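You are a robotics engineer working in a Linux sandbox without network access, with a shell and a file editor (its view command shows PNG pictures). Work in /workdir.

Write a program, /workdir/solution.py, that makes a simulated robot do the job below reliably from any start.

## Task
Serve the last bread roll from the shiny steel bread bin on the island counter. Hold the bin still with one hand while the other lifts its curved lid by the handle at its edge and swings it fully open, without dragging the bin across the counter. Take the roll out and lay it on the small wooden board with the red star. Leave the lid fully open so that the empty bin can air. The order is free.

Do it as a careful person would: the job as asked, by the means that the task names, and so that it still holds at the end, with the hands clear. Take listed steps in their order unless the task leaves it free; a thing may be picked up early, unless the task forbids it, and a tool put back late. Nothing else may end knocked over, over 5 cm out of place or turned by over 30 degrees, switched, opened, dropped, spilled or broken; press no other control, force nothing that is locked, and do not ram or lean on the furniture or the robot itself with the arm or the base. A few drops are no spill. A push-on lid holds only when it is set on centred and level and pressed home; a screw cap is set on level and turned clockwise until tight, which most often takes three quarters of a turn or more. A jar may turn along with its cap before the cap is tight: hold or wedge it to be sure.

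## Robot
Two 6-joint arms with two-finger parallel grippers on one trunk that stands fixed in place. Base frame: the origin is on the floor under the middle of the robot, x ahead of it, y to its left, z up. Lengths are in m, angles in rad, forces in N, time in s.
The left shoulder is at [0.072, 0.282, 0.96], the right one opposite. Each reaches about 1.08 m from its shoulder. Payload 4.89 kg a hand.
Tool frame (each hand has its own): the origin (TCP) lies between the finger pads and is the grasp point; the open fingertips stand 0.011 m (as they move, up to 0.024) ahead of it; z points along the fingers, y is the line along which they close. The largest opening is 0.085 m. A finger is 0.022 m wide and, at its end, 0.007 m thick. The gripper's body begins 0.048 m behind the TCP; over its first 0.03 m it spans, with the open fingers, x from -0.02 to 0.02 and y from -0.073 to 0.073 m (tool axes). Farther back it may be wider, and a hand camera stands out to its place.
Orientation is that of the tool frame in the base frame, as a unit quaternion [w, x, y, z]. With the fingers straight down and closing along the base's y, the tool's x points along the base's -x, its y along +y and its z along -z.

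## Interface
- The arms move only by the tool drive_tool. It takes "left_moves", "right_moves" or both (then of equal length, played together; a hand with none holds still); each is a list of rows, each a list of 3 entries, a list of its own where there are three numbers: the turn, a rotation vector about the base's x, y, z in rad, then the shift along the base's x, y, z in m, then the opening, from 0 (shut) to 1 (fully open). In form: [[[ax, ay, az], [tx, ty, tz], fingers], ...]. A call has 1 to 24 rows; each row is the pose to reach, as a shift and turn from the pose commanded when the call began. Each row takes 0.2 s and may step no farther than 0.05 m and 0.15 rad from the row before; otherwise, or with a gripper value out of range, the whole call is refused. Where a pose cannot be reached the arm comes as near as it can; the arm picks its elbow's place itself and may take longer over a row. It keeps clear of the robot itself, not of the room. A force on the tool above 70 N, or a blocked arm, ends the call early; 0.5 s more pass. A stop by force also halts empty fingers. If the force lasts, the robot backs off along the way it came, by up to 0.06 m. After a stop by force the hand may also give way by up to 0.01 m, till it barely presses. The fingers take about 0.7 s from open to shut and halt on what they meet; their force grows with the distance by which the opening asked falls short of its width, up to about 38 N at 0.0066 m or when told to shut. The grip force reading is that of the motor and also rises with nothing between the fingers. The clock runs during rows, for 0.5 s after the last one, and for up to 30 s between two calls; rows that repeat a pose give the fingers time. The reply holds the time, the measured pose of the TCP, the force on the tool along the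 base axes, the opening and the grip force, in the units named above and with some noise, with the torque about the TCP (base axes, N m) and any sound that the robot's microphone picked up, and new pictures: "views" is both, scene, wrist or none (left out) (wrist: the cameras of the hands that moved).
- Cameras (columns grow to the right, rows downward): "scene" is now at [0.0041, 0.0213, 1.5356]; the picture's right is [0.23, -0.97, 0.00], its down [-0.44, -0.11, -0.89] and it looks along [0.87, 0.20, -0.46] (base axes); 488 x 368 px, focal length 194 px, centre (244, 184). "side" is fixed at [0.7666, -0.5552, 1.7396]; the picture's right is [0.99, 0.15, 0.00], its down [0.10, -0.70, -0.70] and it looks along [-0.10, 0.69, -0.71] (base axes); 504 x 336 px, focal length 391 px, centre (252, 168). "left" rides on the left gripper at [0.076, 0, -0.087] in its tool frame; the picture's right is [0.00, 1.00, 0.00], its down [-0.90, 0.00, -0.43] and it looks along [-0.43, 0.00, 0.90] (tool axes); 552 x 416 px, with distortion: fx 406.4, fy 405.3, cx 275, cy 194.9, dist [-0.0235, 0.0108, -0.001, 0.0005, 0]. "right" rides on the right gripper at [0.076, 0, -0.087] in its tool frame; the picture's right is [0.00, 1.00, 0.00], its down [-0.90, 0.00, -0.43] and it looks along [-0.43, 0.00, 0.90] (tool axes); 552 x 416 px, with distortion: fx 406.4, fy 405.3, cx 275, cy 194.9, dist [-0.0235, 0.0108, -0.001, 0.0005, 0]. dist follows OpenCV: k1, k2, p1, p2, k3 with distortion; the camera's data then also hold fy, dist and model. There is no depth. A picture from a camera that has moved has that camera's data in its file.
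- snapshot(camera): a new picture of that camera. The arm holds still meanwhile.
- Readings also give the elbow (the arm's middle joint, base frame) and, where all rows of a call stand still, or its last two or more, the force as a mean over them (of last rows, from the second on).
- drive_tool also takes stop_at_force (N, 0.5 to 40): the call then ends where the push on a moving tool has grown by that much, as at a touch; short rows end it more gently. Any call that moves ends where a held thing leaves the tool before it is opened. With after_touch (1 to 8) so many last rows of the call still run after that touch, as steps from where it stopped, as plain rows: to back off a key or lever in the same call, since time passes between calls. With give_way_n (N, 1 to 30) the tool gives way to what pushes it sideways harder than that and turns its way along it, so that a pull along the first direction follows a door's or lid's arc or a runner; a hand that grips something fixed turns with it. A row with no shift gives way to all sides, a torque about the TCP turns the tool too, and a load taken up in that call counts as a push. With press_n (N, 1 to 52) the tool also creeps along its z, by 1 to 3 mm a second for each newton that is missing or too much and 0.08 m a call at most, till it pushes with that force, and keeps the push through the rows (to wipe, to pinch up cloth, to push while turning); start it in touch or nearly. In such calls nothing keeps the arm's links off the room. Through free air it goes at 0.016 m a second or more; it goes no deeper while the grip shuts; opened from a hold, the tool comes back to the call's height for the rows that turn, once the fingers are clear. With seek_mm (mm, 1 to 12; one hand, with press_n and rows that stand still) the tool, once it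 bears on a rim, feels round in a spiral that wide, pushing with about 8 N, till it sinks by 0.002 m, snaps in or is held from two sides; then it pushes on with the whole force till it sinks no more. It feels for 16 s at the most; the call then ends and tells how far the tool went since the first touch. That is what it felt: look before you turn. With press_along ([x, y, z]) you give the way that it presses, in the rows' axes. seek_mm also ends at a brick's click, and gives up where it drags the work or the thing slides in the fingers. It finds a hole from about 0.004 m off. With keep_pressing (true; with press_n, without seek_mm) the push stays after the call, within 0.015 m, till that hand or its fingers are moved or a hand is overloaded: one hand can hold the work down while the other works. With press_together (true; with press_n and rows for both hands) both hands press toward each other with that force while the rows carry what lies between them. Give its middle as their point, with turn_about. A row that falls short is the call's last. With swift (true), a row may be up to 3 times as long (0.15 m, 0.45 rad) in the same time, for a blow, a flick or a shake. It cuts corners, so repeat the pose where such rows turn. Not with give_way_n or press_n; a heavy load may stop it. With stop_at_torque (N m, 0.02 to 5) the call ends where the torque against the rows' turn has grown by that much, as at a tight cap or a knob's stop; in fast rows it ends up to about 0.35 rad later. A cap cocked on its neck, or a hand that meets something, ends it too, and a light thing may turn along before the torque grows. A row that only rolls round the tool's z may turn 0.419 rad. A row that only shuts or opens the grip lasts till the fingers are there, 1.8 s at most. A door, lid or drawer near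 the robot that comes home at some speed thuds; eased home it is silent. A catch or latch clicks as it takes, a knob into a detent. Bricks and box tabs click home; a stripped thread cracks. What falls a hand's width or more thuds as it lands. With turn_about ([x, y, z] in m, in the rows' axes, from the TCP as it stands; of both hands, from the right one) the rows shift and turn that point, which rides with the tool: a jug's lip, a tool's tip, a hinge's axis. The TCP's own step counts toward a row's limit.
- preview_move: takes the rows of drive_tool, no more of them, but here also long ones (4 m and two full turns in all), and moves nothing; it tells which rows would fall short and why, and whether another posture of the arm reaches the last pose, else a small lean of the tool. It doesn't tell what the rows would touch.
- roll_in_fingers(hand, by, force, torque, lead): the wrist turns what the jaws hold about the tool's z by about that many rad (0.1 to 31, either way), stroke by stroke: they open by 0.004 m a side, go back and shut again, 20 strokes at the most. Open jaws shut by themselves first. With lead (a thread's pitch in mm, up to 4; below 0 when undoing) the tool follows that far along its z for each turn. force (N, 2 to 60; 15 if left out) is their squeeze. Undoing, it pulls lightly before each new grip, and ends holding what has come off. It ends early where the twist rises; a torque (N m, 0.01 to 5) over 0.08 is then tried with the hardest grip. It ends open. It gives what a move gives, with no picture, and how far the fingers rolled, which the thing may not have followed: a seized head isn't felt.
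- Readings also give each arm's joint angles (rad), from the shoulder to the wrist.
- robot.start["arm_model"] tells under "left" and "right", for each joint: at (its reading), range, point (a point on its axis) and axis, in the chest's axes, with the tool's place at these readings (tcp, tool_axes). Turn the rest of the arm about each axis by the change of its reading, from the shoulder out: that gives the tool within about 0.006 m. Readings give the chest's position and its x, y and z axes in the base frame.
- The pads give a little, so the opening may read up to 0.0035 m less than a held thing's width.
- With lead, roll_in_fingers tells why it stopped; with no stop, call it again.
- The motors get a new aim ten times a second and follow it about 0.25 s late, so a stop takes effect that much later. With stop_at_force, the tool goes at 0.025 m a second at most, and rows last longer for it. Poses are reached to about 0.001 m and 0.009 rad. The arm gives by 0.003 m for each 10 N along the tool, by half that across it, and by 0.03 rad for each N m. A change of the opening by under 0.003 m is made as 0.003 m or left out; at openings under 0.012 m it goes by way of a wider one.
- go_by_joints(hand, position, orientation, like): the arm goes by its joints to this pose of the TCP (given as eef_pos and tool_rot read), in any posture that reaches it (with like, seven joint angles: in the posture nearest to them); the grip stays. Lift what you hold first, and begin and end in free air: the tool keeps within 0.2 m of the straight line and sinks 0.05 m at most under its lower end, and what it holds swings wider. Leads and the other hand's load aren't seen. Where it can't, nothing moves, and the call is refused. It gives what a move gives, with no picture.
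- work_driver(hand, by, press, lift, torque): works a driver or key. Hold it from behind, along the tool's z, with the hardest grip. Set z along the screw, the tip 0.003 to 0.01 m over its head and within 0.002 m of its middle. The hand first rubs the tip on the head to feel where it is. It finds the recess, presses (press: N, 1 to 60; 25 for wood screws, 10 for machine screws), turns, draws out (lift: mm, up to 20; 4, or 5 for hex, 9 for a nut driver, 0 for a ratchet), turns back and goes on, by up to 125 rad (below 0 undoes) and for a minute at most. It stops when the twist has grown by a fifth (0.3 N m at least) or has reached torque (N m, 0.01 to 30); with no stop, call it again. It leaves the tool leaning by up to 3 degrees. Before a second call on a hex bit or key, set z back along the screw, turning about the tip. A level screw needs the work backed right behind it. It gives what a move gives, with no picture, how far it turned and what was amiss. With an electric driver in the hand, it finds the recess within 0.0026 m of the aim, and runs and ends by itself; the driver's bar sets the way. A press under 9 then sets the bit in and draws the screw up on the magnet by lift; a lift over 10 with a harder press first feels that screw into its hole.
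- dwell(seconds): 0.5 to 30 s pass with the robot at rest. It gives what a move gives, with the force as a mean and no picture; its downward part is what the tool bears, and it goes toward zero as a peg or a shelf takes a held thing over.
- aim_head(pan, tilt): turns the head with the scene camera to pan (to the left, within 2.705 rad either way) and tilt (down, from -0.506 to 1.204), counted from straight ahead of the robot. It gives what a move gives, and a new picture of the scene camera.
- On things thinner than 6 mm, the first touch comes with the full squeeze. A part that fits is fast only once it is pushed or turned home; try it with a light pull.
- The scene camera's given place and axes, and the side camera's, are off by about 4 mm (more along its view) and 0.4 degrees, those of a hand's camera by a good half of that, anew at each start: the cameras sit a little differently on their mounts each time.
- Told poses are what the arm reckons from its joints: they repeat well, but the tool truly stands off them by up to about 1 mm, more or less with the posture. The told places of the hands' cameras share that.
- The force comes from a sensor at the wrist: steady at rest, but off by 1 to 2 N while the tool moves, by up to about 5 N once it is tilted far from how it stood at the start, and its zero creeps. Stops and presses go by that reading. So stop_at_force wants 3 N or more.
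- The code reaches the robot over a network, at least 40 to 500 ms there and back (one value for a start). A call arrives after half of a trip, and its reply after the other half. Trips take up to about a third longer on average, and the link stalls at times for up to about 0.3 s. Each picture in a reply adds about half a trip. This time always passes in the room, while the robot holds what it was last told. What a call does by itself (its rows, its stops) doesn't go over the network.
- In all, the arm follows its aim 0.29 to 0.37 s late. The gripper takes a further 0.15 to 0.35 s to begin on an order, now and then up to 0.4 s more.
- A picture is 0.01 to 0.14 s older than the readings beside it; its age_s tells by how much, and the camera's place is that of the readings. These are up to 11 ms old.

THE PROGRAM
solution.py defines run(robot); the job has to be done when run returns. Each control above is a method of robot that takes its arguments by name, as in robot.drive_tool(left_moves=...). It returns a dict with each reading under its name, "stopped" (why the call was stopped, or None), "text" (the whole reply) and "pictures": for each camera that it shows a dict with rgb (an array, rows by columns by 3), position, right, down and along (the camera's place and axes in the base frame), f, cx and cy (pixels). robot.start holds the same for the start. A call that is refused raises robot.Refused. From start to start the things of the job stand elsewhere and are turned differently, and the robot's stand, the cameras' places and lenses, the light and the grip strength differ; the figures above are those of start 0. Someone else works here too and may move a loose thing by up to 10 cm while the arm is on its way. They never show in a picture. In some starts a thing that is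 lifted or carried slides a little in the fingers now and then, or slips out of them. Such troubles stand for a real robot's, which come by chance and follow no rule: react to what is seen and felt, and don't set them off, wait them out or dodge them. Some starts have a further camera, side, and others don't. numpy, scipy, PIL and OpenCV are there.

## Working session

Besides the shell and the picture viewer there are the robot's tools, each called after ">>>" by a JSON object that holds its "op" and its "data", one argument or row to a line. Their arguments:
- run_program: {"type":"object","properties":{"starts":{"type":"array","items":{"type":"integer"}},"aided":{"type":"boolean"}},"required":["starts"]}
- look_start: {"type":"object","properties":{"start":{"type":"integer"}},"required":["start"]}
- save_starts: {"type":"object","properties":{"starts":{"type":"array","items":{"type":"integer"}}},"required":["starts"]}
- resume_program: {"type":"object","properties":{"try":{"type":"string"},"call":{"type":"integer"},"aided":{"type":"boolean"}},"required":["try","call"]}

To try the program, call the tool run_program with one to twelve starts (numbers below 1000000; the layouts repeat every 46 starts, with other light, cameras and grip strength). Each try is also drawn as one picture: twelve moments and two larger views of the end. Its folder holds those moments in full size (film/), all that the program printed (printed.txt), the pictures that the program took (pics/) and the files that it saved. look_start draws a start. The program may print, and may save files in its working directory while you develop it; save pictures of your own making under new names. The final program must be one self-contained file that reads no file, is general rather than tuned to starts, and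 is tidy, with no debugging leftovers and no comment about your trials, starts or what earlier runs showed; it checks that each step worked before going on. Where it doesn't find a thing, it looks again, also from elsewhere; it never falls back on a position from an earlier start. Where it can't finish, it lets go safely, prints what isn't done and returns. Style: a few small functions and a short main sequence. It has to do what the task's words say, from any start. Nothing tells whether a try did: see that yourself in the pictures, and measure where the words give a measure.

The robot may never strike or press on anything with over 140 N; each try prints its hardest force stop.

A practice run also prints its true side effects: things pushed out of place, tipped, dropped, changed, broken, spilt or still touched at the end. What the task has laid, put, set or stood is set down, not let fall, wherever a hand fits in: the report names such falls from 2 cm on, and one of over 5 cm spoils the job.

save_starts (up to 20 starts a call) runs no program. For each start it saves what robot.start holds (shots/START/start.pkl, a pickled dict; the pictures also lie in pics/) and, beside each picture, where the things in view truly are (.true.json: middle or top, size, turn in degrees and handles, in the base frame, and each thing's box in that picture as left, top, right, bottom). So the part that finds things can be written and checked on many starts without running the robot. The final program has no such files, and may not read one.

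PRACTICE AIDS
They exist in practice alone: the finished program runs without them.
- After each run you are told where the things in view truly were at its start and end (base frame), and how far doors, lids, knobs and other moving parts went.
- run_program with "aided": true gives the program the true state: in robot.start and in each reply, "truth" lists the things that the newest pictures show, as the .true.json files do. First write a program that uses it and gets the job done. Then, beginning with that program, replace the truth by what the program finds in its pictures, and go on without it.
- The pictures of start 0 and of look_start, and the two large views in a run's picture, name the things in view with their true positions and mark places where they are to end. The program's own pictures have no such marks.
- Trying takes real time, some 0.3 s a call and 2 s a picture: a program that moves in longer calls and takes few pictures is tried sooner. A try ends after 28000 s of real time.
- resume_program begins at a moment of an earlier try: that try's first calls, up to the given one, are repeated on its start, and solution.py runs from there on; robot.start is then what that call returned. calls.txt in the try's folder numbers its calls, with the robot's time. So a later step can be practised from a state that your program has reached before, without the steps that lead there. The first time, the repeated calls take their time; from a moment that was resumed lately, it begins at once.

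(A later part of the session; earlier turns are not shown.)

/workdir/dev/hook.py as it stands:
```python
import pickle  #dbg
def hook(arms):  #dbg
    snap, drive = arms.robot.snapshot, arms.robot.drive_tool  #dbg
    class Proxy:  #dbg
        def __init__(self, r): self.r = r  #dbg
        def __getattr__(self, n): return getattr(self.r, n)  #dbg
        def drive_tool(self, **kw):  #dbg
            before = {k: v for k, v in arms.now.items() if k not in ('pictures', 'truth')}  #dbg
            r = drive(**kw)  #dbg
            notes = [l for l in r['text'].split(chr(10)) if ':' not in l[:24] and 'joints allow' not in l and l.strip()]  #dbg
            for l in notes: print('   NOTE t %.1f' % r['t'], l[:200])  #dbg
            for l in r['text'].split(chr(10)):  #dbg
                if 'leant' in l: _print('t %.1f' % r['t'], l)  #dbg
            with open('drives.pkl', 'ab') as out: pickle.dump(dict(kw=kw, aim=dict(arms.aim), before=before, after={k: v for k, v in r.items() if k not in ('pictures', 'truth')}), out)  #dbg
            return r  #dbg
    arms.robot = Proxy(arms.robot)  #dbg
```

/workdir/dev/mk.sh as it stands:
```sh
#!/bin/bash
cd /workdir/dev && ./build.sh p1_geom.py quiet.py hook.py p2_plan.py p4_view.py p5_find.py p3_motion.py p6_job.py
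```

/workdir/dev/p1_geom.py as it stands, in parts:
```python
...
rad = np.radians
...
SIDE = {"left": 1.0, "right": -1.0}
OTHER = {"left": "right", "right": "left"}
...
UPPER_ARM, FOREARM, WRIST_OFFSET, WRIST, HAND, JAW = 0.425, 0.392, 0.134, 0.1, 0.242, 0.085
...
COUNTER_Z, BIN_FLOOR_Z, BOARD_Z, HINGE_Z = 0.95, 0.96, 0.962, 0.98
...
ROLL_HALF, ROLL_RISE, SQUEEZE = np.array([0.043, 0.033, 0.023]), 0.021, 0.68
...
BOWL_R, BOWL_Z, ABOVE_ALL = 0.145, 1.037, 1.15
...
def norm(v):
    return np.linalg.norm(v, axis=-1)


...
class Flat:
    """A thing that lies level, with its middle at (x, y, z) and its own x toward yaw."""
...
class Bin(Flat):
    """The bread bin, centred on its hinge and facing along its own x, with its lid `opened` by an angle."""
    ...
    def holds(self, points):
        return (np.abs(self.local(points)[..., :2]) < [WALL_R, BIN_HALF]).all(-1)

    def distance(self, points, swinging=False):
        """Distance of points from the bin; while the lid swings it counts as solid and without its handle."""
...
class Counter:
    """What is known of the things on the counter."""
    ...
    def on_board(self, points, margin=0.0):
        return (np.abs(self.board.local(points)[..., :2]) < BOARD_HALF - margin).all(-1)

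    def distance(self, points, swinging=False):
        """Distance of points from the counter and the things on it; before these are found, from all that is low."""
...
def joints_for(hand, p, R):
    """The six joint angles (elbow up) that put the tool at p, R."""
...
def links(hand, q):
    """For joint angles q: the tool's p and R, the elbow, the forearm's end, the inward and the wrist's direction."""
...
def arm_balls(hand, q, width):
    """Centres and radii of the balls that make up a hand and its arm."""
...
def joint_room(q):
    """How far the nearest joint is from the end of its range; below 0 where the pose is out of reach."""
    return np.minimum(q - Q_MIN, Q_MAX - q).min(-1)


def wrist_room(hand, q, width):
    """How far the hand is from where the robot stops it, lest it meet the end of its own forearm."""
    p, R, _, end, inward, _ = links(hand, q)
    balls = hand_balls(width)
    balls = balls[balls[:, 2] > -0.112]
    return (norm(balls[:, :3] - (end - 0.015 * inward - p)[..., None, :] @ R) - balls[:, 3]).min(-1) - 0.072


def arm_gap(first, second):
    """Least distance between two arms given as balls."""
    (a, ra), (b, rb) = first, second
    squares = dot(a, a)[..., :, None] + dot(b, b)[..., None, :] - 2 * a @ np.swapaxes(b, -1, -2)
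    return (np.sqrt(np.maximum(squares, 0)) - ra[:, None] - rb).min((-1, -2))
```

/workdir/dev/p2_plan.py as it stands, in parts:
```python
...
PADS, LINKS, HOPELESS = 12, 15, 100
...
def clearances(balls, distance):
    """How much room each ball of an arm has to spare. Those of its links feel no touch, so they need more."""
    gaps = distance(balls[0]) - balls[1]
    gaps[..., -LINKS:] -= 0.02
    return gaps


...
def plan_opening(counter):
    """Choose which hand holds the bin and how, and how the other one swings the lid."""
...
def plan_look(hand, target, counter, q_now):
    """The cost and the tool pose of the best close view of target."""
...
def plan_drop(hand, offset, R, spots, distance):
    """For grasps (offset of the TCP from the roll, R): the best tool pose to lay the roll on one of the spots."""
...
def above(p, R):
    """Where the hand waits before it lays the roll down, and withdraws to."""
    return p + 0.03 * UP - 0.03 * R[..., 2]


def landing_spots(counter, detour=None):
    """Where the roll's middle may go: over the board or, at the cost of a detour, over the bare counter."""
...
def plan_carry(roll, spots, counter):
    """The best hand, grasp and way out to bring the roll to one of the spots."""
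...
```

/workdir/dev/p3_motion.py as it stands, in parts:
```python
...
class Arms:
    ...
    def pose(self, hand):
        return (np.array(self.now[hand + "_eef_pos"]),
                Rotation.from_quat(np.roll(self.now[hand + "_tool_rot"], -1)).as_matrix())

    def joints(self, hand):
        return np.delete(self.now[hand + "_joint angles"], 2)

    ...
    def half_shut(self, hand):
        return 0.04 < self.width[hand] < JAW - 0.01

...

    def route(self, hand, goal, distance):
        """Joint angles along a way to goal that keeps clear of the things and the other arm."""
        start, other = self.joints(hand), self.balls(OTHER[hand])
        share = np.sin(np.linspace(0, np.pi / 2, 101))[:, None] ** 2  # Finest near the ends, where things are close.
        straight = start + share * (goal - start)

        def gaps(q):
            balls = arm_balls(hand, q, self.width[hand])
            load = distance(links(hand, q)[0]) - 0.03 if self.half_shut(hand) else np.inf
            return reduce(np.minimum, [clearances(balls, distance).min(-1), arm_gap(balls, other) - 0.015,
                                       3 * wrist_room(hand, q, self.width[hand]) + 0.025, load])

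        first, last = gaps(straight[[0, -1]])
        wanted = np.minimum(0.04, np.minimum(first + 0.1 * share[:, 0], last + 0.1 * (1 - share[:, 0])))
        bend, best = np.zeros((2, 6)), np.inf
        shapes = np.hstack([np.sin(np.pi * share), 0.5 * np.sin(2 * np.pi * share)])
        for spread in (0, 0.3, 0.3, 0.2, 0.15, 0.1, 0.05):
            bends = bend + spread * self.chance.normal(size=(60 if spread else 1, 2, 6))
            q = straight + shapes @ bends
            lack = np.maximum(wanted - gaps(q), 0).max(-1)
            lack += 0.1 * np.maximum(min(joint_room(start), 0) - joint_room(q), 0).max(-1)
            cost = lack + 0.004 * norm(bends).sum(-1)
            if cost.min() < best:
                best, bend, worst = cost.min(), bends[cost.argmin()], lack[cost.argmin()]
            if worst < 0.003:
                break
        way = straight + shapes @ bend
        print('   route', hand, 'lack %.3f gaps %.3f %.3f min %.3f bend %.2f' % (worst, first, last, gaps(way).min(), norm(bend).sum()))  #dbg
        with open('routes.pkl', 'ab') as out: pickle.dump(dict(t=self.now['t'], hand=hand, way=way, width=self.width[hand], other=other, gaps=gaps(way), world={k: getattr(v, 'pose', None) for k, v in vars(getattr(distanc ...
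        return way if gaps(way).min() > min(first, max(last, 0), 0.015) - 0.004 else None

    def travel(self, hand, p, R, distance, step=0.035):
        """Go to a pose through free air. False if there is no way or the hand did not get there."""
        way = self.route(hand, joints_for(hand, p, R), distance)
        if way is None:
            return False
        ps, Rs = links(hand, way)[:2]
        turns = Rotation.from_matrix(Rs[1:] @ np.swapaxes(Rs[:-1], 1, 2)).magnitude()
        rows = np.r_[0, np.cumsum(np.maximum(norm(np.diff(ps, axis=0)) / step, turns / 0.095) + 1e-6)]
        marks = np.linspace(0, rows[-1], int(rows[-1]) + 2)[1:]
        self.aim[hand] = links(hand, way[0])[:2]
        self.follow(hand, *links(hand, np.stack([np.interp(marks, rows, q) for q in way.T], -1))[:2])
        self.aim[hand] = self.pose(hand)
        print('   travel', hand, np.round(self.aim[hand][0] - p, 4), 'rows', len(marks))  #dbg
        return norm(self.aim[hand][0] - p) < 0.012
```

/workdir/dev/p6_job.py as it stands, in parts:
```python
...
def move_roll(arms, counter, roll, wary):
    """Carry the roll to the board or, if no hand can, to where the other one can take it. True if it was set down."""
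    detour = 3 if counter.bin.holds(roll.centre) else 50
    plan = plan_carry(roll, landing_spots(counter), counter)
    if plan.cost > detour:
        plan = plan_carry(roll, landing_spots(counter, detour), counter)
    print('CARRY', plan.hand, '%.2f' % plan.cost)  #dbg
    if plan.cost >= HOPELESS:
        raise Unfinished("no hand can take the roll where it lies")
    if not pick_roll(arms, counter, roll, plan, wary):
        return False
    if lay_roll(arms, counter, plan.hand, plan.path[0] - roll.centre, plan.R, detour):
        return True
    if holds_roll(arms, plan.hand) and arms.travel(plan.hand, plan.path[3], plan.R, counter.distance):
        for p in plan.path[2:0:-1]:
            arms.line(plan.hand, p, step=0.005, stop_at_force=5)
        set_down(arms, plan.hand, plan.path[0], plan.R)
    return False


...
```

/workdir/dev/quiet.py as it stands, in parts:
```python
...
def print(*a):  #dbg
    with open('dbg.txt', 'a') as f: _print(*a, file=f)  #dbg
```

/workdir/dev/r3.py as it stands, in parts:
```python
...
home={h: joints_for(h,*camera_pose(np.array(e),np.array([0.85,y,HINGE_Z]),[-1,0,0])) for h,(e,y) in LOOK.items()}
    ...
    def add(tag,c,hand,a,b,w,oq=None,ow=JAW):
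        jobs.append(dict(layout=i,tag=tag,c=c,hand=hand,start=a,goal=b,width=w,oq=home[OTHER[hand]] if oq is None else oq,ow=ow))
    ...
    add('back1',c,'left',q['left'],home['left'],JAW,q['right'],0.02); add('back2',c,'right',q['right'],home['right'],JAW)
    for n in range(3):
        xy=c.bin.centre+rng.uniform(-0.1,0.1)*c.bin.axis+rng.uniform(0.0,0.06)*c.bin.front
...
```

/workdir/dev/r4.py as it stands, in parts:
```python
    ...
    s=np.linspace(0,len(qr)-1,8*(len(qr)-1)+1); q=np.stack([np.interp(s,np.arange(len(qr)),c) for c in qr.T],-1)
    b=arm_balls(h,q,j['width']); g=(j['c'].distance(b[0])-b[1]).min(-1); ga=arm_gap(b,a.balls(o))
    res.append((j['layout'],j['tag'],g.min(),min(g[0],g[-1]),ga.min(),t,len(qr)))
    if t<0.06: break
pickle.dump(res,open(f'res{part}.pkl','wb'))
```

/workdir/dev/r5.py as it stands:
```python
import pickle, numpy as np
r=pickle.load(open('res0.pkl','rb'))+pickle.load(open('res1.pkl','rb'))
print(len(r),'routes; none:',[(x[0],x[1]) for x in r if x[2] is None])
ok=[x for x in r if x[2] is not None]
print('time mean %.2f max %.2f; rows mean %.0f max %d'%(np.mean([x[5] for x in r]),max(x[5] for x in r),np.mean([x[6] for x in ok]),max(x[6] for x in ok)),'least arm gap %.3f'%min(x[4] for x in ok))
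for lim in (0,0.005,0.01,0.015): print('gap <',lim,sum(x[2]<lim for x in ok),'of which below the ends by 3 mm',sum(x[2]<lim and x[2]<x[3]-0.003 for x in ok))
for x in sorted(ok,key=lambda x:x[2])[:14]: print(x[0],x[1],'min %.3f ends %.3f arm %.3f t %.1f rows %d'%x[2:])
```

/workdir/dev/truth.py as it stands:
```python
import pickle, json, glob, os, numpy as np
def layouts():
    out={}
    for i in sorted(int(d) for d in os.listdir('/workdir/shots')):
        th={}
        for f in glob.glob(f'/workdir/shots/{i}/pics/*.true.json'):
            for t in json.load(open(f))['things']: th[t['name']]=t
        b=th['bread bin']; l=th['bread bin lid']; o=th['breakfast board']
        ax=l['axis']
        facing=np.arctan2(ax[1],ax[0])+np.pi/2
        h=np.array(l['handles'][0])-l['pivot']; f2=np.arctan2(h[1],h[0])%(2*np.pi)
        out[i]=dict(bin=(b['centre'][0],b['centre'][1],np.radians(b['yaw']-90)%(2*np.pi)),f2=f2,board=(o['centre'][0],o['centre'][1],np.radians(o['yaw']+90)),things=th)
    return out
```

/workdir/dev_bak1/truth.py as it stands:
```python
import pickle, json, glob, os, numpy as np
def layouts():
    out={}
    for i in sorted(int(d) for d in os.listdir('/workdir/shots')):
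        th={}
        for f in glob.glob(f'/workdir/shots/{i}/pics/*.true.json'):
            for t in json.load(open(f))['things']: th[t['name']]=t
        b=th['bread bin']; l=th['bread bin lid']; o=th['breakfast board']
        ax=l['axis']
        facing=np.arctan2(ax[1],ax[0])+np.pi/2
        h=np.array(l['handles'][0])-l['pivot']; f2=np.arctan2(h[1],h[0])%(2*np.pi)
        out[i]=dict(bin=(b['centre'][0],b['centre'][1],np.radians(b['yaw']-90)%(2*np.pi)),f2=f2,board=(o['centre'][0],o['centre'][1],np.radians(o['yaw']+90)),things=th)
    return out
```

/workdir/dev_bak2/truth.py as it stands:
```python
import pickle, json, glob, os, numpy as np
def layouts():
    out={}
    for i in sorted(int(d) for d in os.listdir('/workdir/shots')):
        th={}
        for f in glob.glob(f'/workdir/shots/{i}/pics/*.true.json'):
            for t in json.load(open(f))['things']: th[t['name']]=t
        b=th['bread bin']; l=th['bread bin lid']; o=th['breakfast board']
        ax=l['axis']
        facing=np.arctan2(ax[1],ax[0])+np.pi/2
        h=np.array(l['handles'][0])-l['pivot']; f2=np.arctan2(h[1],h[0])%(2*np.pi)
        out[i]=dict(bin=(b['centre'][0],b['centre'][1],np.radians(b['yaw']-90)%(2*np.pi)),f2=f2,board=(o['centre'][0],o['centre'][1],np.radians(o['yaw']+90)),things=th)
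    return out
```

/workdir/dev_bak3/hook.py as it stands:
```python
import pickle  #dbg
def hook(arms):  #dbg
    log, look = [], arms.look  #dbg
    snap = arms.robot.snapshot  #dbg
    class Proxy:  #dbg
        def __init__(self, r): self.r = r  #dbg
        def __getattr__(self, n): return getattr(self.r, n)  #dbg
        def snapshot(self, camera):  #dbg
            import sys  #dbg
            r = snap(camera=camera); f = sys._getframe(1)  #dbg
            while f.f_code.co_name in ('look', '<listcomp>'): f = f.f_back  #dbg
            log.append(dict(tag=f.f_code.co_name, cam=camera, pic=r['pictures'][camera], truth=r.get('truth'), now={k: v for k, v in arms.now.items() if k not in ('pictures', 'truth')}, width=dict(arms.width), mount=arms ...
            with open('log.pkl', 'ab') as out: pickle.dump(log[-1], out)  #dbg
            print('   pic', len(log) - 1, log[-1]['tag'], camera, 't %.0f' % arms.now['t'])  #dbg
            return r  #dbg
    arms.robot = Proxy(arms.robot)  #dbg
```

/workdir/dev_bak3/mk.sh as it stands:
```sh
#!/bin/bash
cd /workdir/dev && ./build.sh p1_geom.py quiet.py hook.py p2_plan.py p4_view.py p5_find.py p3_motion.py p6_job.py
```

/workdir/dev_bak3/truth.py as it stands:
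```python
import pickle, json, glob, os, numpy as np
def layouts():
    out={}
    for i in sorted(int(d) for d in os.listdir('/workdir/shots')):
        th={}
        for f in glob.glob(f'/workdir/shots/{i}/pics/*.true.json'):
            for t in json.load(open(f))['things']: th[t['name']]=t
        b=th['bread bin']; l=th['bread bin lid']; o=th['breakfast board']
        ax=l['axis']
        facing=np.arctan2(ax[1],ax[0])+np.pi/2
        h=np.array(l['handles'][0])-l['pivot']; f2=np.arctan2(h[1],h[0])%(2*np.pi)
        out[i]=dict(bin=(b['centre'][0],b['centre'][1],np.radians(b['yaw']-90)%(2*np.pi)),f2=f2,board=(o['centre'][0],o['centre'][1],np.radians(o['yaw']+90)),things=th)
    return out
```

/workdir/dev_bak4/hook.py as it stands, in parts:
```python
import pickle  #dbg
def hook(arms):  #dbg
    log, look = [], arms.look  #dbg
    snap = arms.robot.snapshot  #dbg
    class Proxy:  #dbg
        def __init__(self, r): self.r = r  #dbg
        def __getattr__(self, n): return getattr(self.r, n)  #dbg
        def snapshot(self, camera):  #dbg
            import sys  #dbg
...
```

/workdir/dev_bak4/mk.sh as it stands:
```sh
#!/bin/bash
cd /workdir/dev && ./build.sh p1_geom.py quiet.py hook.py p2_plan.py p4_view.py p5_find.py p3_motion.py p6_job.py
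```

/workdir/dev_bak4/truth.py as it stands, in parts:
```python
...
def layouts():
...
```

```bash
cd /workdir/dev && python3 - <<'EOF'
s=open('r3.py').read()
s=s[:s.index("    for n in range(3):")]+'''    line='%2d open %.2f |'%(i,_)
    for n in range(3):
        xy=c.bin.centre+(-0.07+rng.normal()*0.002)*c.bin.axis+(0.024+rng.normal()*0.002)*c.bin.front
        roll=Flat(xy[0],xy[1],c.bin.pose[2]+rad(88+rng.normal()*4),BIN_FLOOR_Z+ROLL_RISE)
        for leg in range(3):
            detour=3 if c.bin.holds(roll.centre) else 50
            looks={h:plan_look(h,roll.centre,c,home[h]) for h in SIDE}; lh=min(looks,key=lambda h:looks[h][0]); ql=joints_for(lh,*looks[lh][1:])
            add('look',c,lh,home[lh],ql,JAW)
            plan=plan_carry(roll,landing_spots(c),c)
            if plan.cost>detour: plan=plan_carry(roll,landing_spots(c,detour),c)
            if plan.cost>=HOPELESS: line+=' HOPELESS'; break
            h=plan.hand; q3=joints_for(h,plan.path[3],plan.R)
            add('to roll',c,h,ql if h==lh else home[h],q3,JAW)
            off=plan.path[0]-roll.centre
            (p,),(R,),(cost,)=plan_drop(h,off[None],plan.R[None],landing_spots(c,detour),c.distance)
            qa=joints_for(h,above(p,R),R)
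            add('carry',c,h,q3,qa,0.048); add('leave',c,h,qa,home[h],JAW)
            b=arm_balls(h,joints_for(h,p,R),JAW); g=c.distance(b[0])-b[1]
            turn=R@plan.R.T; centre=p-turn@off
            line+=' %s %.1f/%.1f g%2.0f/%2.0f q3=%.2f'%(h[0],plan.cost,cost,1000*g[12:-15].min(),1000*g[-15:].min(),joints_for(h,p,R)[2])
            if c.on_board(centre): break
            roll=Flat(centre[0],centre[1],roll.pose[2]+np.arctan2(turn[1,0],turn[0,0]),COUNTER_Z+ROLL_RISE); line+=' >>'
        line+=' |'
    print(line,flush=True)
pickle.dump(jobs,open(f'jobs{part}.pkl','wb')); print(len(jobs))
'''
open('r3.py','w').write(s)
EOF
export OMP_NUM_THREADS=1 OPENBLAS_NUM_THREADS=1; (timeout 570 python3 r3.py 0 > a.txt & timeout 570 python3 r3.py 1 > b.txt; wait); sort -n a.txt b.txt
```

```text
 0 open 0.32 | l 0.8/0.0 g29/59 q3=0.77 | l 0.8/0.0 g31/60 q3=0.85 | l 0.6/0.0 g31/60 q3=0.85 |
 1 open 2.41 | l 0.9/0.0 g35/70 q3=0.69 | l 1.0/0.0 g35/70 q3=0.70 | l 1.0/0.0 g35/70 q3=0.70 |
 2 open 0.32 | l 1.1/0.4 g17/35 q3=0.62 | l 1.1/0.4 g17/35 q3=0.62 | l 1.2/0.3 g16/36 q3=0.64 |
 3 open 0.32 | l 0.8/0.0 g31/47 q3=1.08 | l 0.7/0.0 g33/53 q3=0.95 | l 0.7/0.0 g33/52 q3=0.95 |
 4 open 0.17 | l 0.7/0.0 g33/97 q3=1.25 | l 0.8/0.0 g33/92 q3=1.27 | l 0.7/0.0 g33/100 q3=1.24 |
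 5 open 0.60 | r 0.7/0.0 g33/61 q3=0.70 | r 0.8/0.0 g33/60 q3=0.68 | r 0.8/0.0 g33/60 q3=0.68 |
 6 open 0.42 | l 0.7/0.0 g31/53 q3=0.73 | l 0.7/0.0 g31/45 q3=0.56 | l 0.7/0.0 g31/52 q3=0.72 |
 7 open 0.32 | l 0.7/0.0 g31/77 q3=1.05 | l 0.7/0.0 g30/76 q3=0.96 | l 0.7/0.0 g31/77 q3=1.04 |
 8 open 0.24 | l 0.8/0.0 g33/49 q3=0.70 | l 0.9/0.0 g29/56 q3=1.03 | l 0.7/0.0 g33/51 q3=0.66 |
 9 open 0.25 | l 0.8/0.0 g33/48 q3=0.60 | l 0.7/0.0 g33/46 q3=0.58 | l 0.7/0.0 g30/50 q3=0.72 |
10 open 1.67 | r 1.1/0.0 g25/47 q3=1.49 | r 1.0/0.0 g25/49 q3=1.48 | r 1.0/0.0 g25/47 q3=1.49 |
11 open 0.22 | l 0.7/0.0 g33/92 q3=1.00 | l 0.7/0.0 g31/63 q3=0.64 | l 0.7/0.0 g31/62 q3=0.62 |
12 open 0.29 | l 0.8/0.0 g33/55 q3=0.84 | l 0.7/0.0 g33/48 q3=0.91 | l 0.9/0.0 g33/64 q3=0.76 |
13 open 1.13 | r 1.0/0.0 g25/50 q3=1.79 | r 0.9/0.0 g25/50 q3=1.79 | r 0.9/0.0 g25/50 q3=1.58 |
14 open 0.17 | l 1.3/0.5 g33/38 q3=0.52 | l 1.2/0.5 g33/38 q3=0.54 | l 1.3/0.5 g33/38 q3=0.54 |
15 open 0.16 | l 0.7/0.0 g33/53 q3=0.94 | l 0.6/0.0 g31/63 q3=1.00 | l 0.7/0.0 g31/63 q3=1.00 |
16 open 0.29 | l 0.9/0.0 g28/51 q3=0.61 | l 0.8/0.0 g29/49 q3=0.58 | l 0.7/0.0 g25/51 q3=0.90 |
17 open 0.19 | l 3.7/3.0 g33/110 q3=1.80 >> r 0.2/0.0 g39/75 q3=0.75 | l 3.6/3.0 g33/110 q3=1.80 >> r 0.2/0.0 g39/75 q3=0.76 | l 3.8/3.0 g33/110 q3=1.81 >> r 0.2/0.0 g39/74 q3=0.75 |
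18 open 0.32 | l 0.8/0.1 g33/45 q3=0.57 | l 0.9/0.2 g33/42 q3=0.53 | l 1.1/0.2 g25/42 q3=0.77 |
19 open 0.32 | l 1.2/0.2 g25/36 q3=0.73 | l 1.1/0.2 g25/40 q3=0.79 | l 1.2/0.2 g25/39 q3=0.80 |
20 open 0.16 | l 0.6/0.0 g28/47 q3=0.69 | l 0.9/0.1 g33/42 q3=0.56 | l 0.7/0.1 g33/42 q3=0.55 |
21 open 0.27 | r 0.7/0.0 g33/88 q3=1.00 | r 0.6/0.0 g33/87 q3=0.98 | r 0.7/0.0 g33/88 q3=1.00 |
22 open 0.18 | l 1.4/0.4 g19/40 q3=0.82 | l 1.3/0.4 g19/36 q3=0.70 | l 1.2/0.3 g19/37 q3=0.72 |
23 open 0.42 | l 0.8/0.0 g33/73 q3=0.88 | l 0.8/0.0 g33/73 q3=0.89 | l 0.6/0.0 g33/73 q3=0.89 |
24 open 0.18 | l 0.7/0.0 g31/62 q3=0.74 | l 0.7/0.0 g31/65 q3=0.77 | l 0.8/0.0 g31/65 q3=0.78 |
25 open 0.25 | l 3.7/3.0 g33/109 q3=1.83 >> r 0.2/0.0 g39/59 q3=0.58 | l 3.8/3.0 g33/109 q3=1.82 >> r 0.2/0.0 g39/59 q3=0.58 | l 3.7/3.0 g33/109 q3=1.82 >> r 0.2/0.0 g39/59 q3=0.58 |
26 open 0.29 | l 3.8/3.0 g33/110 q3=1.84 >> r 0.2/0.0 g37/64 q3=0.69 | l 3.8/3.0 g33/110 q3=1.84 >> r 0.2/0.0 g37/63 q3=0.68 | l 3.7/3.0 g33/110 q3=1.84 >> r 0.2/0.0 g37/62 q3=0.67 |
27 open 0.56 | l 0.8/0.0 g33/44 q3=0.63 | l 0.7/0.0 g33/45 q3=0.60 | l 0.7/0.0 g33/44 q3=0.58 |
28 open 0.40 | r 0.7/0.0 g25/52 q3=1.01 | r 0.9/0.0 g25/58 q3=0.97 | r 0.7/0.0 g25/56 q3=0.99 |
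29 open 0.18 | l 3.7/3.0 g33/113 q3=1.77 >> r 0.2/0.0 g37/51 q3=0.56 | l 3.8/3.0 g33/111 q3=1.79 >> r 0.2/0.0 g37/51 q3=0.55 | l 3.7/3.0 g33/112 q3=1.78 >> r 0.2/0.0 g37/51 q3=0.55 |
30 open 0.27 | l 0.8/0.0 g31/55 q3=0.93 | l 0.7/0.0 g33/70 q3=0.84 | l 0.7/0.0 g31/68 q3=1.00 |
31 open 0.29 | l 0.8/0.1 g33/49 q3=0.64 | l 0.8/0.1 g32/48 q3=0.65 | l 0.8/0.1 g31/48 q3=0.66 |
32 open 0.32 | l 0.7/0.1 g30/48 q3=0.75 | l 0.9/0.1 g32/48 q3=0.75 | l 0.8/0.1 g33/46 q3=0.75 |
33 open 0.26 | l 0.7/0.0 g33/54 q3=0.62 | l 0.6/0.0 g33/52 q3=0.60 | l 0.7/0.0 g31/60 q3=1.27 |
34 open 0.25 | l 0.6/0.0 g33/50 q3=0.74 | l 0.6/0.0 g33/51 q3=0.73 | l 0.7/0.0 g33/49 q3=0.74 |
35 open 0.20 | r 0.8/0.0 g31/118 q3=1.47 | r 0.6/0.0 g31/118 q3=1.47 | r 0.7/0.0 g33/122 q3=1.51 |
36 open 0.29 | l 0.9/0.0 g31/58 q3=1.09 | l 0.6/0.0 g33/60 q3=0.93 | l 0.8/0.0 g33/60 q3=0.93 |
37 open 0.31 | l 0.8/0.0 g31/62 q3=0.66 | l 0.7/0.0 g25/45 q3=1.43 | l 0.7/0.0 g33/89 q3=0.99 |
38 open 0.15 | l 3.7/3.0 g33/126 q3=1.66 >> r 0.2/0.0 g39/58 q3=0.58 | l 3.6/3.0 g33/124 q3=1.68 >> r 0.2/0.0 g39/59 q3=0.58 | l 3.8/3.0 g33/124 q3=1.68 >> r 0.2/0.0 g39/60 q3=0.60 |
39 open 0.42 | l 0.8/0.1 g24/41 q3=0.61 | l 0.7/0.1 g31/50 q3=0.69 | l 0.9/0.1 g27/56 q3=0.70 |
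40 open 0.23 | l 0.8/0.0 g28/70 q3=0.89 | l 0.8/0.0 g28/70 q3=0.89 | l 0.7/0.0 g31/68 q3=0.86 |
41 open 0.27 | l 0.7/0.1 g31/50 q3=0.81 | l 0.7/0.1 g33/49 q3=0.64 | l 0.7/0.1 g33/50 q3=0.66 |
42 open 0.28 | l 3.7/3.0 g33/109 q3=1.84 >> r 0.3/0.0 g31/57 q3=0.82 | l 3.7/3.0 g33/109 q3=1.83 >> r 0.3/0.0 g31/58 q3=0.84 | l 3.7/3.0 g33/109 q3=1.83 >> r 0.3/0.0 g31/58 q3=0.83 |
43 open 0.15 | l 3.4/1.4 g25/24 q3=0.62 | l 3.6/1.5 g25/24 q3=0.61 | l 3.7/3.0 g33/128 q3=1.62 >> r 0.2/0.0 g39/59 q3=0.58 |
44 open 0.32 | l 0.6/0.0 g30/93 q3=1.22 | l 0.8/0.0 g33/91 q3=1.12 | l 0.7/0.0 g30/93 q3=1.22 |
45 open 0.18 | l 1.0/0.2 g33/42 q3=0.59 | l 0.9/0.1 g31/40 q3=0.54 | l 0.8/0.1 g33/46 q3=0.53 |
404
408
```

```bash
cd /workdir/dev && sed -i 's/detour = 3 if counter.bin.holds(roll.centre) else 50/detour = 2 if counter.bin.holds(roll.centre) else 50/' p6_job.py && sed -i 's/detour=3 if/detour=2 if/' r3.py && grep -n "detour = " p6_job.py && python3 - <<'EOF'
s=open('r4.py').read()
s=s.replace("g=(j['c'].distance(b[0])-b[1]).min(-1)","g=clearances(b,j['c'].distance).min(-1)")
open('r4.py','w').write(s)
EOF
export OMP_NUM_THREADS=1 OPENBLAS_NUM_THREADS=1; (timeout 560 python3 r4.py 0 3 & timeout 560 python3 r4.py 1 3; wait); python3 r5.py
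```

```text
204:    detour = 2 if counter.bin.holds(roll.centre) else 50
1316 routes; none: [(43, 'leave'), (43, 'leave'), (43, 'leave')]
time mean 0.34 max 2.30; rows mean 26 max 81 least arm gap 0.019
gap < 0 0 of which below the ends by 3 mm 0
gap < 0.005 0 of which below the ends by 3 mm 0
gap < 0.01 1 of which below the ends by 3 mm 1
gap < 0.015 6 of which below the ends by 3 mm 3
45 leave min 0.010 ends 0.023 arm 0.027 t 1.9 rows 47
45 leave min 0.011 ends 0.023 arm 0.030 t 1.8 rows 41
2 leave min 0.015 ends 0.015 arm 0.045 t 1.1 rows 40
2 leave min 0.015 ends 0.015 arm 0.053 t 0.3 rows 36
2 leave min 0.015 ends 0.015 arm 0.076 t 0.2 rows 30
22 leave min 0.015 ends 0.029 arm 0.032 t 1.8 rows 33
2 leave min 0.016 ends 0.016 arm 0.041 t 0.8 rows 40
2 leave min 0.016 ends 0.016 arm 0.049 t 0.3 rows 36
2 leave min 0.016 ends 0.016 arm 0.073 t 0.3 rows 30
2 leave min 0.016 ends 0.016 arm 0.064 t 1.3 rows 38
2 leave min 0.016 ends 0.016 arm 0.049 t 0.3 rows 36
2 leave min 0.016 ends 0.016 arm 0.072 t 0.3 rows 30
2 carry min 0.016 ends 0.019 arm 0.075 t 0.5 rows 49
43 carry min 0.017 ends 0.017 arm 0.061 t 0.9 rows 44
```

```bash
cd /workdir/dev && cat > r8.py <<'EOF'
import p2_plan
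from p2_plan import *
from truth import layouts
np.set_printoptions(precision=2,suppress=True,linewidth=200)
new=p2_plan.clearances; old=lambda b,d: d(b[0])-b[1]
for i,L in layouts().items():
    c=Counter(); c.bin=Bin(*L['bin'],0.0); c.board=Flat(*L['board'],BOARD_Z)
    b=L['things'].get('fruit bowl'); c.bowl=b and Flat(*b['centre'][:2],0,BOWL_Z)
    out=[]
    for f in (old,new):
        p2_plan.clearances=f; out.append(plan_opening(c))
    a,b=out
    if a.holder!=b.holder or not np.allclose(a.hold+a.swing,b.hold+b.swing):
        print(i,'old %.2f'%a.cost,a.holder,np.degrees(a.hold[1:5]).round(),np.degrees(a.swing[:3]).round(),a.swing[3],'| new %.2f'%b.cost,b.holder,np.degrees(b.hold[1:5]).round(),np.degrees(b.swing[:3]).round(),b.swing[3])
EOF
timeout 500 python3 r8.py
```

```text
0 old 0.22 right [ 90.   0.  18. -36.] [  0.  15. -30.] -1 | new 0.32 right [ 90.   0.  18. -36.] [  0.  30. -30.] -1
1 old 2.30 left [ 90.   0.  18. -24.] [-20.  15. -60.] 1 | new 2.41 left [ 90.   0.  18. -36.] [-30.  30. -60.] 1
2 old 0.22 right [ 90.   0.  18. -36.] [  0.  15. -30.] -1 | new 0.32 right [ 90.   0.  18. -36.] [  0.  30. -30.] -1
3 old 0.22 right [ 90.   0.  18. -36.] [  0.  15. -30.] -1 | new 0.32 right [ 90.   0.  18. -24.] [  0.  30. -30.] -1
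5 old 0.60 left [ 90.   0.  18. -12.] [  0.  15. -50.] 1 | new 0.60 left [90.  0. 18. 12.] [  0.  15. -50.] 1
7 old 0.22 right [ 90.   0.  18. -36.] [  0.  15. -30.] -1 | new 0.32 right [ 90.   0.  18. -36.] [  0.  30. -30.] -1
10 old 1.65 left [ 90.   0.  18. -36.] [-30.  15. -50.] 1 | new 1.67 left [ 90.   0.  18. -36.] [-20.  15. -60.] 1
11 old 0.15 right [ 90.   0.  18. -36.] [  0.  15. -15.] -1 | new 0.22 right [ 90.   0.  18. -36.] [ 10.  15. -15.] -1
13 old 1.03 left [ 90.   0.  18. -36.] [-30.  15. -40.] 1 | new 1.13 left [ 90.   0.  18. -36.] [-30.  30. -40.] 1
14 old 0.17 right [90.  0. 18. 36.] [10. 15.  0.] -1 | new 0.17 right [90.  0. 18. 24.] [10. 15.  0.] -1
16 old 0.22 right [ 90.   0.  18. -24.] [  0.  15. -30.] -1 | new 0.29 right [ 90.   0.  18. -36.] [ 10.  15. -30.] -1
21 old 0.25 right [ 90.   0.  18. -48.] [-20.  15.   0.] 1 | new 0.27 right [ 90.   0.  18. -48.] [-10.  15. -15.] 1
22 old 0.15 right [90.  0. 18.  0.] [  0.  15. -15.] -1 | new 0.18 right [ 90.   0.  18. -24.] [-10.  15. -15.] -1
24 old 0.15 right [ 90.   0.  18. -24.] [  0.  15. -15.] -1 | new 0.18 right [ 90.   0.  18. -12.] [-10.  15. -15.] -1
29 old 0.18 right [90.  0. 18. 12.] [ 10.  15. -15.] -1 | new 0.18 right [90.  0. 18. 24.] [ 10.  15. -15.] -1
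30 old 0.25 right [ 90.   0.  18. -48.] [-20.  15.   0.] -1 | new 0.27 right [ 90.   0.  18. -48.] [-10.  15. -15.] 1
32 old 0.22 right [ 90.   0.  18. -36.] [  0.  15. -30.] -1 | new 0.32 right [ 90.   0.  18. -36.] [  0.  30. -30.] -1
33 old 0.15 right [ 90.   0.  18. -36.] [  0.  15. -15.] -1 | new 0.26 right [ 90.   0.  18. -36.] [  0.  30. -15.] -1
35 old 0.18 right [ 90.   0.  18. -36.] [-10.  15. -15.] -1 | new 0.20 right [ 90.   0.  18. -24.] [  0.  15. -15.] -1
36 old 0.22 right [ 90.   0.  18. -36.] [  0.  15. -30.] -1 | new 0.29 right [ 90.   0.  18. -36.] [-10.  15. -30.] -1
37 old 0.18 right [ 90.   0.  18. -36.] [-10.  15. -15.] -1 | new 0.31 right [ 90.   0.  18. -24.] [-10.  30. -15.] -1
38 old 0.15 right [ 90.   0.  18. -24.] [  0.  15. -15.] -1 | new 0.15 right [90.  0. 18.  0.] [  0.  15. -15.] -1
40 old 0.18 right [ 90.   0.  18. -36.] [-10.  15. -15.] -1 | new 0.23 right [ 90.   0.  18. -36.] [  0.  15. -30.] -1
41 old 0.22 right [ 90.   0.  18. -24.] [  0.  15. -30.] -1 | new 0.27 right [ 90.   0.  18. -36.] [-10.  15. -30.] -1
43 old 0.15 right [ 90.   0.  18. -24.] [  0.  15. -15.] -1 | new 0.15 right [ 90.   0.  18. -12.] [  0.  15. -15.] -1
44 old 0.22 right [ 90.   0.  18. -36.] [  0.  15. -30.] -1 | new 0.32 right [ 90.   0.  18. -36.] [  0.  30. -30.] -1
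45 old 0.18 right [ 90.   0.  18. -36.] [  0.  15. -15.] -1 | new 0.18 right [90.  0. 18. 24.] [  0.  15. -15.] -1
```

```bash
cd /workdir/dev && python3 - <<'EOF'
def sub(f,a,b):
    s=open(f).read(); assert s.count(a)==1,(f,a,s.count(a)); open(f,'w').write(s.replace(a,b))
sub('p3_motion.py','''        bend, best = np.zeros((2, 6)), np.inf
        shapes = np.hstack([np.sin(np.pi * share), 0.5 * np.sin(2 * np.pi * share)])
        for spread in (0, 0.3, 0.3, 0.2, 0.15, 0.1, 0.05):
            bends = bend + spread * self.chance.normal(size=(60 if spread else 1, 2, 6))
''','''        bend, best = np.zeros((3, 6)), np.inf
        shapes = 4 * share * (1 - share) * np.hstack([share ** 0, share ** 4, (1 - share) ** 4])
        for spread in (0, *(0.3, 0.3, 0.2, 0.15, 0.1, 0.05) * 3):
            bends = bend + spread * self.chance.normal(size=(60 if spread else 1, 3, 6))
''')
EOF
export OMP_NUM_THREADS=1 OPENBLAS_NUM_THREADS=1; (timeout 560 python3 r4.py 0 3 & timeout 560 python3 r4.py 1 3; wait); python3 r5.py
```

```text
1316 routes; none: [(16, 'leave'), (16, 'leave'), (45, 'carry')]
time mean 0.37 max 6.39; rows mean 24 max 77 least arm gap 0.019
gap < 0 0 of which below the ends by 3 mm 0
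gap < 0.005 0 of which below the ends by 3 mm 0
gap < 0.01 0 of which below the ends by 3 mm 0
gap < 0.015 3 of which below the ends by 3 mm 0
2 leave min 0.015 ends 0.015 arm 0.042 t 0.3 rows 22
2 leave min 0.015 ends 0.015 arm 0.067 t 0.4 rows 24
2 leave min 0.015 ends 0.015 arm 0.058 t 0.2 rows 24
43 leave min 0.015 ends 0.017 arm 0.047 t 1.9 rows 41
2 leave min 0.016 ends 0.016 arm 0.055 t 0.2 rows 28
2 leave min 0.016 ends 0.016 arm 0.065 t 0.3 rows 24
2 leave min 0.016 ends 0.016 arm 0.054 t 0.3 rows 23
2 leave min 0.016 ends 0.016 arm 0.055 t 0.2 rows 28
2 leave min 0.016 ends 0.016 arm 0.065 t 0.3 rows 24
2 leave min 0.016 ends 0.016 arm 0.054 t 0.3 rows 23
2 carry min 0.016 ends 0.019 arm 0.071 t 0.5 rows 47
2 carry min 0.016 ends 0.019 arm 0.071 t 0.3 rows 28
43 carry min 0.017 ends 0.017 arm 0.052 t 1.4 rows 25
43 carry min 0.017 ends 0.017 arm 0.068 t 0.3 rows 31
```

```bash
cd /workdir/dev && python3 - <<'EOF'
s=open('p3_motion.py').read()
a=s.index('    def route(self'); b=s.index('    def travel(self')
new='''    def route(self, hand, goal, distance):
        """Joint angles along a way to goal that keeps clear of the things and the other arm; None if none is found."""
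        start, other = self.joints(hand), self.balls(OTHER[hand])
        share = np.sin(np.linspace(0, np.pi / 2, 101))[:, None] ** 2  # Finest near the ends, where things are close.
        straight = start + share * (goal - start)
        shapes = 4 * share * (1 - share) * np.hstack([share ** 0, share ** 4, (1 - share) ** 4])

        def gaps(q):
            balls = arm_balls(hand, q, self.width[hand])
            load = distance(links(hand, q)[0]) - 0.03 if self.half_shut(hand) else np.inf
            return reduce(np.minimum, [clearances(balls, distance).min(-1), arm_gap(balls, other) - 0.015,
                                       3 * wrist_room(hand, q, self.width[hand]) + 0.025, load])

        def lack(q):
            return (np.maximum(wanted - gaps(q), 0).max(-1)
                    + 0.1 * np.maximum(min(joint_room(start), 0) - joint_room(q), 0).max(-1))

        first, last = gaps(straight[[0, -1]])
        wanted = np.minimum(0.04, np.minimum(first + 0.1 * share[:, 0], last + 0.1 * (1 - share[:, 0])))
        for _ in range(5):
            bend = np.zeros((3, 6))
            for spread in (0.3, 0.3, 0.3, 0.2, 0.2, 0.15, 0.1, 0.05):
                if lack(straight + shapes @ bend) > 0.003:
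                    bends = np.vstack([[bend], bend + spread * self.chance.normal(size=(60, 3, 6))])
                    bend = bends[(lack(straight + shapes @ bends) + 0.004 * norm(bends).sum(-1)).argmin()]
            way = straight + shapes @ bend
            print('   route', hand, 'lack %.3f gaps %.3f %.3f min %.3f bend %.2f' % (lack(way), first, last, gaps(way).min(), norm(bend).sum()))  #dbg
            if gaps(way).min() > min(first, max(last, 0), 0.015) - 0.004:
                with open('routes.pkl', 'ab') as out: pickle.dump(dict(t=self.now['t'], hand=hand, way=way, width=self.width[hand], other=other, gaps=gaps(way)), out)  #dbg
                return way

'''
open('p3_motion.py','w').write(s[:a]+new+s[b:])
EOF
sed -i 's/if t<0.06: break/if t<0.15: break/' r4.py
export OMP_NUM_THREADS=1 OPENBLAS_NUM_THREADS=1; (timeout 570 python3 r4.py 0 3 & timeout 570 python3 r4.py 1 3; wait); python3 r5.py
```

```text
1316 routes; none: []
time mean 0.39 max 4.64; rows mean 24 max 85 least arm gap 0.019
gap < 0 0 of which below the ends by 3 mm 0
gap < 0.005 0 of which below the ends by 3 mm 0
gap < 0.01 0 of which below the ends by 3 mm 0
gap < 0.015 3 of which below the ends by 3 mm 0
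2 leave min 0.015 ends 0.015 arm 0.042 t 0.3 rows 22
2 leave min 0.015 ends 0.015 arm 0.067 t 0.5 rows 24
2 leave min 0.015 ends 0.015 arm 0.058 t 0.3 rows 24
43 carry min 0.015 ends 0.017 arm 0.038 t 2.4 rows 76
2 leave min 0.016 ends 0.016 arm 0.038 t 0.3 rows 22
2 leave min 0.016 ends 0.016 arm 0.065 t 0.3 rows 24
2 leave min 0.016 ends 0.016 arm 0.054 t 0.3 rows 23
2 leave min 0.016 ends 0.016 arm 0.070 t 1.2 rows 23
2 leave min 0.016 ends 0.016 arm 0.065 t 0.3 rows 24
2 leave min 0.016 ends 0.016 arm 0.054 t 0.3 rows 23
2 carry min 0.016 ends 0.019 arm 0.071 t 0.8 rows 47
2 carry min 0.016 ends 0.019 arm 0.071 t 0.4 rows 28
43 carry min 0.017 ends 0.017 arm 0.053 t 1.2 rows 28
43 carry min 0.017 ends 0.017 arm 0.068 t 0.7 rows 31
```

```bash
cd /workdir/dev && python3 - <<'EOF'
s=open('hook.py').read()
s=s.replace("and 'joints allow' not in l and","and 'joints allow' not in l and 'still pressing' not in l and 'force on the tool changed' not in l and")
s=s.replace("if 'leant' in l:","if 'leant' in l or 'blocked' in l:")
open('hook.py','w').write(s)
EOF
./mk.sh
```

```text
1073 ../solution.py
```

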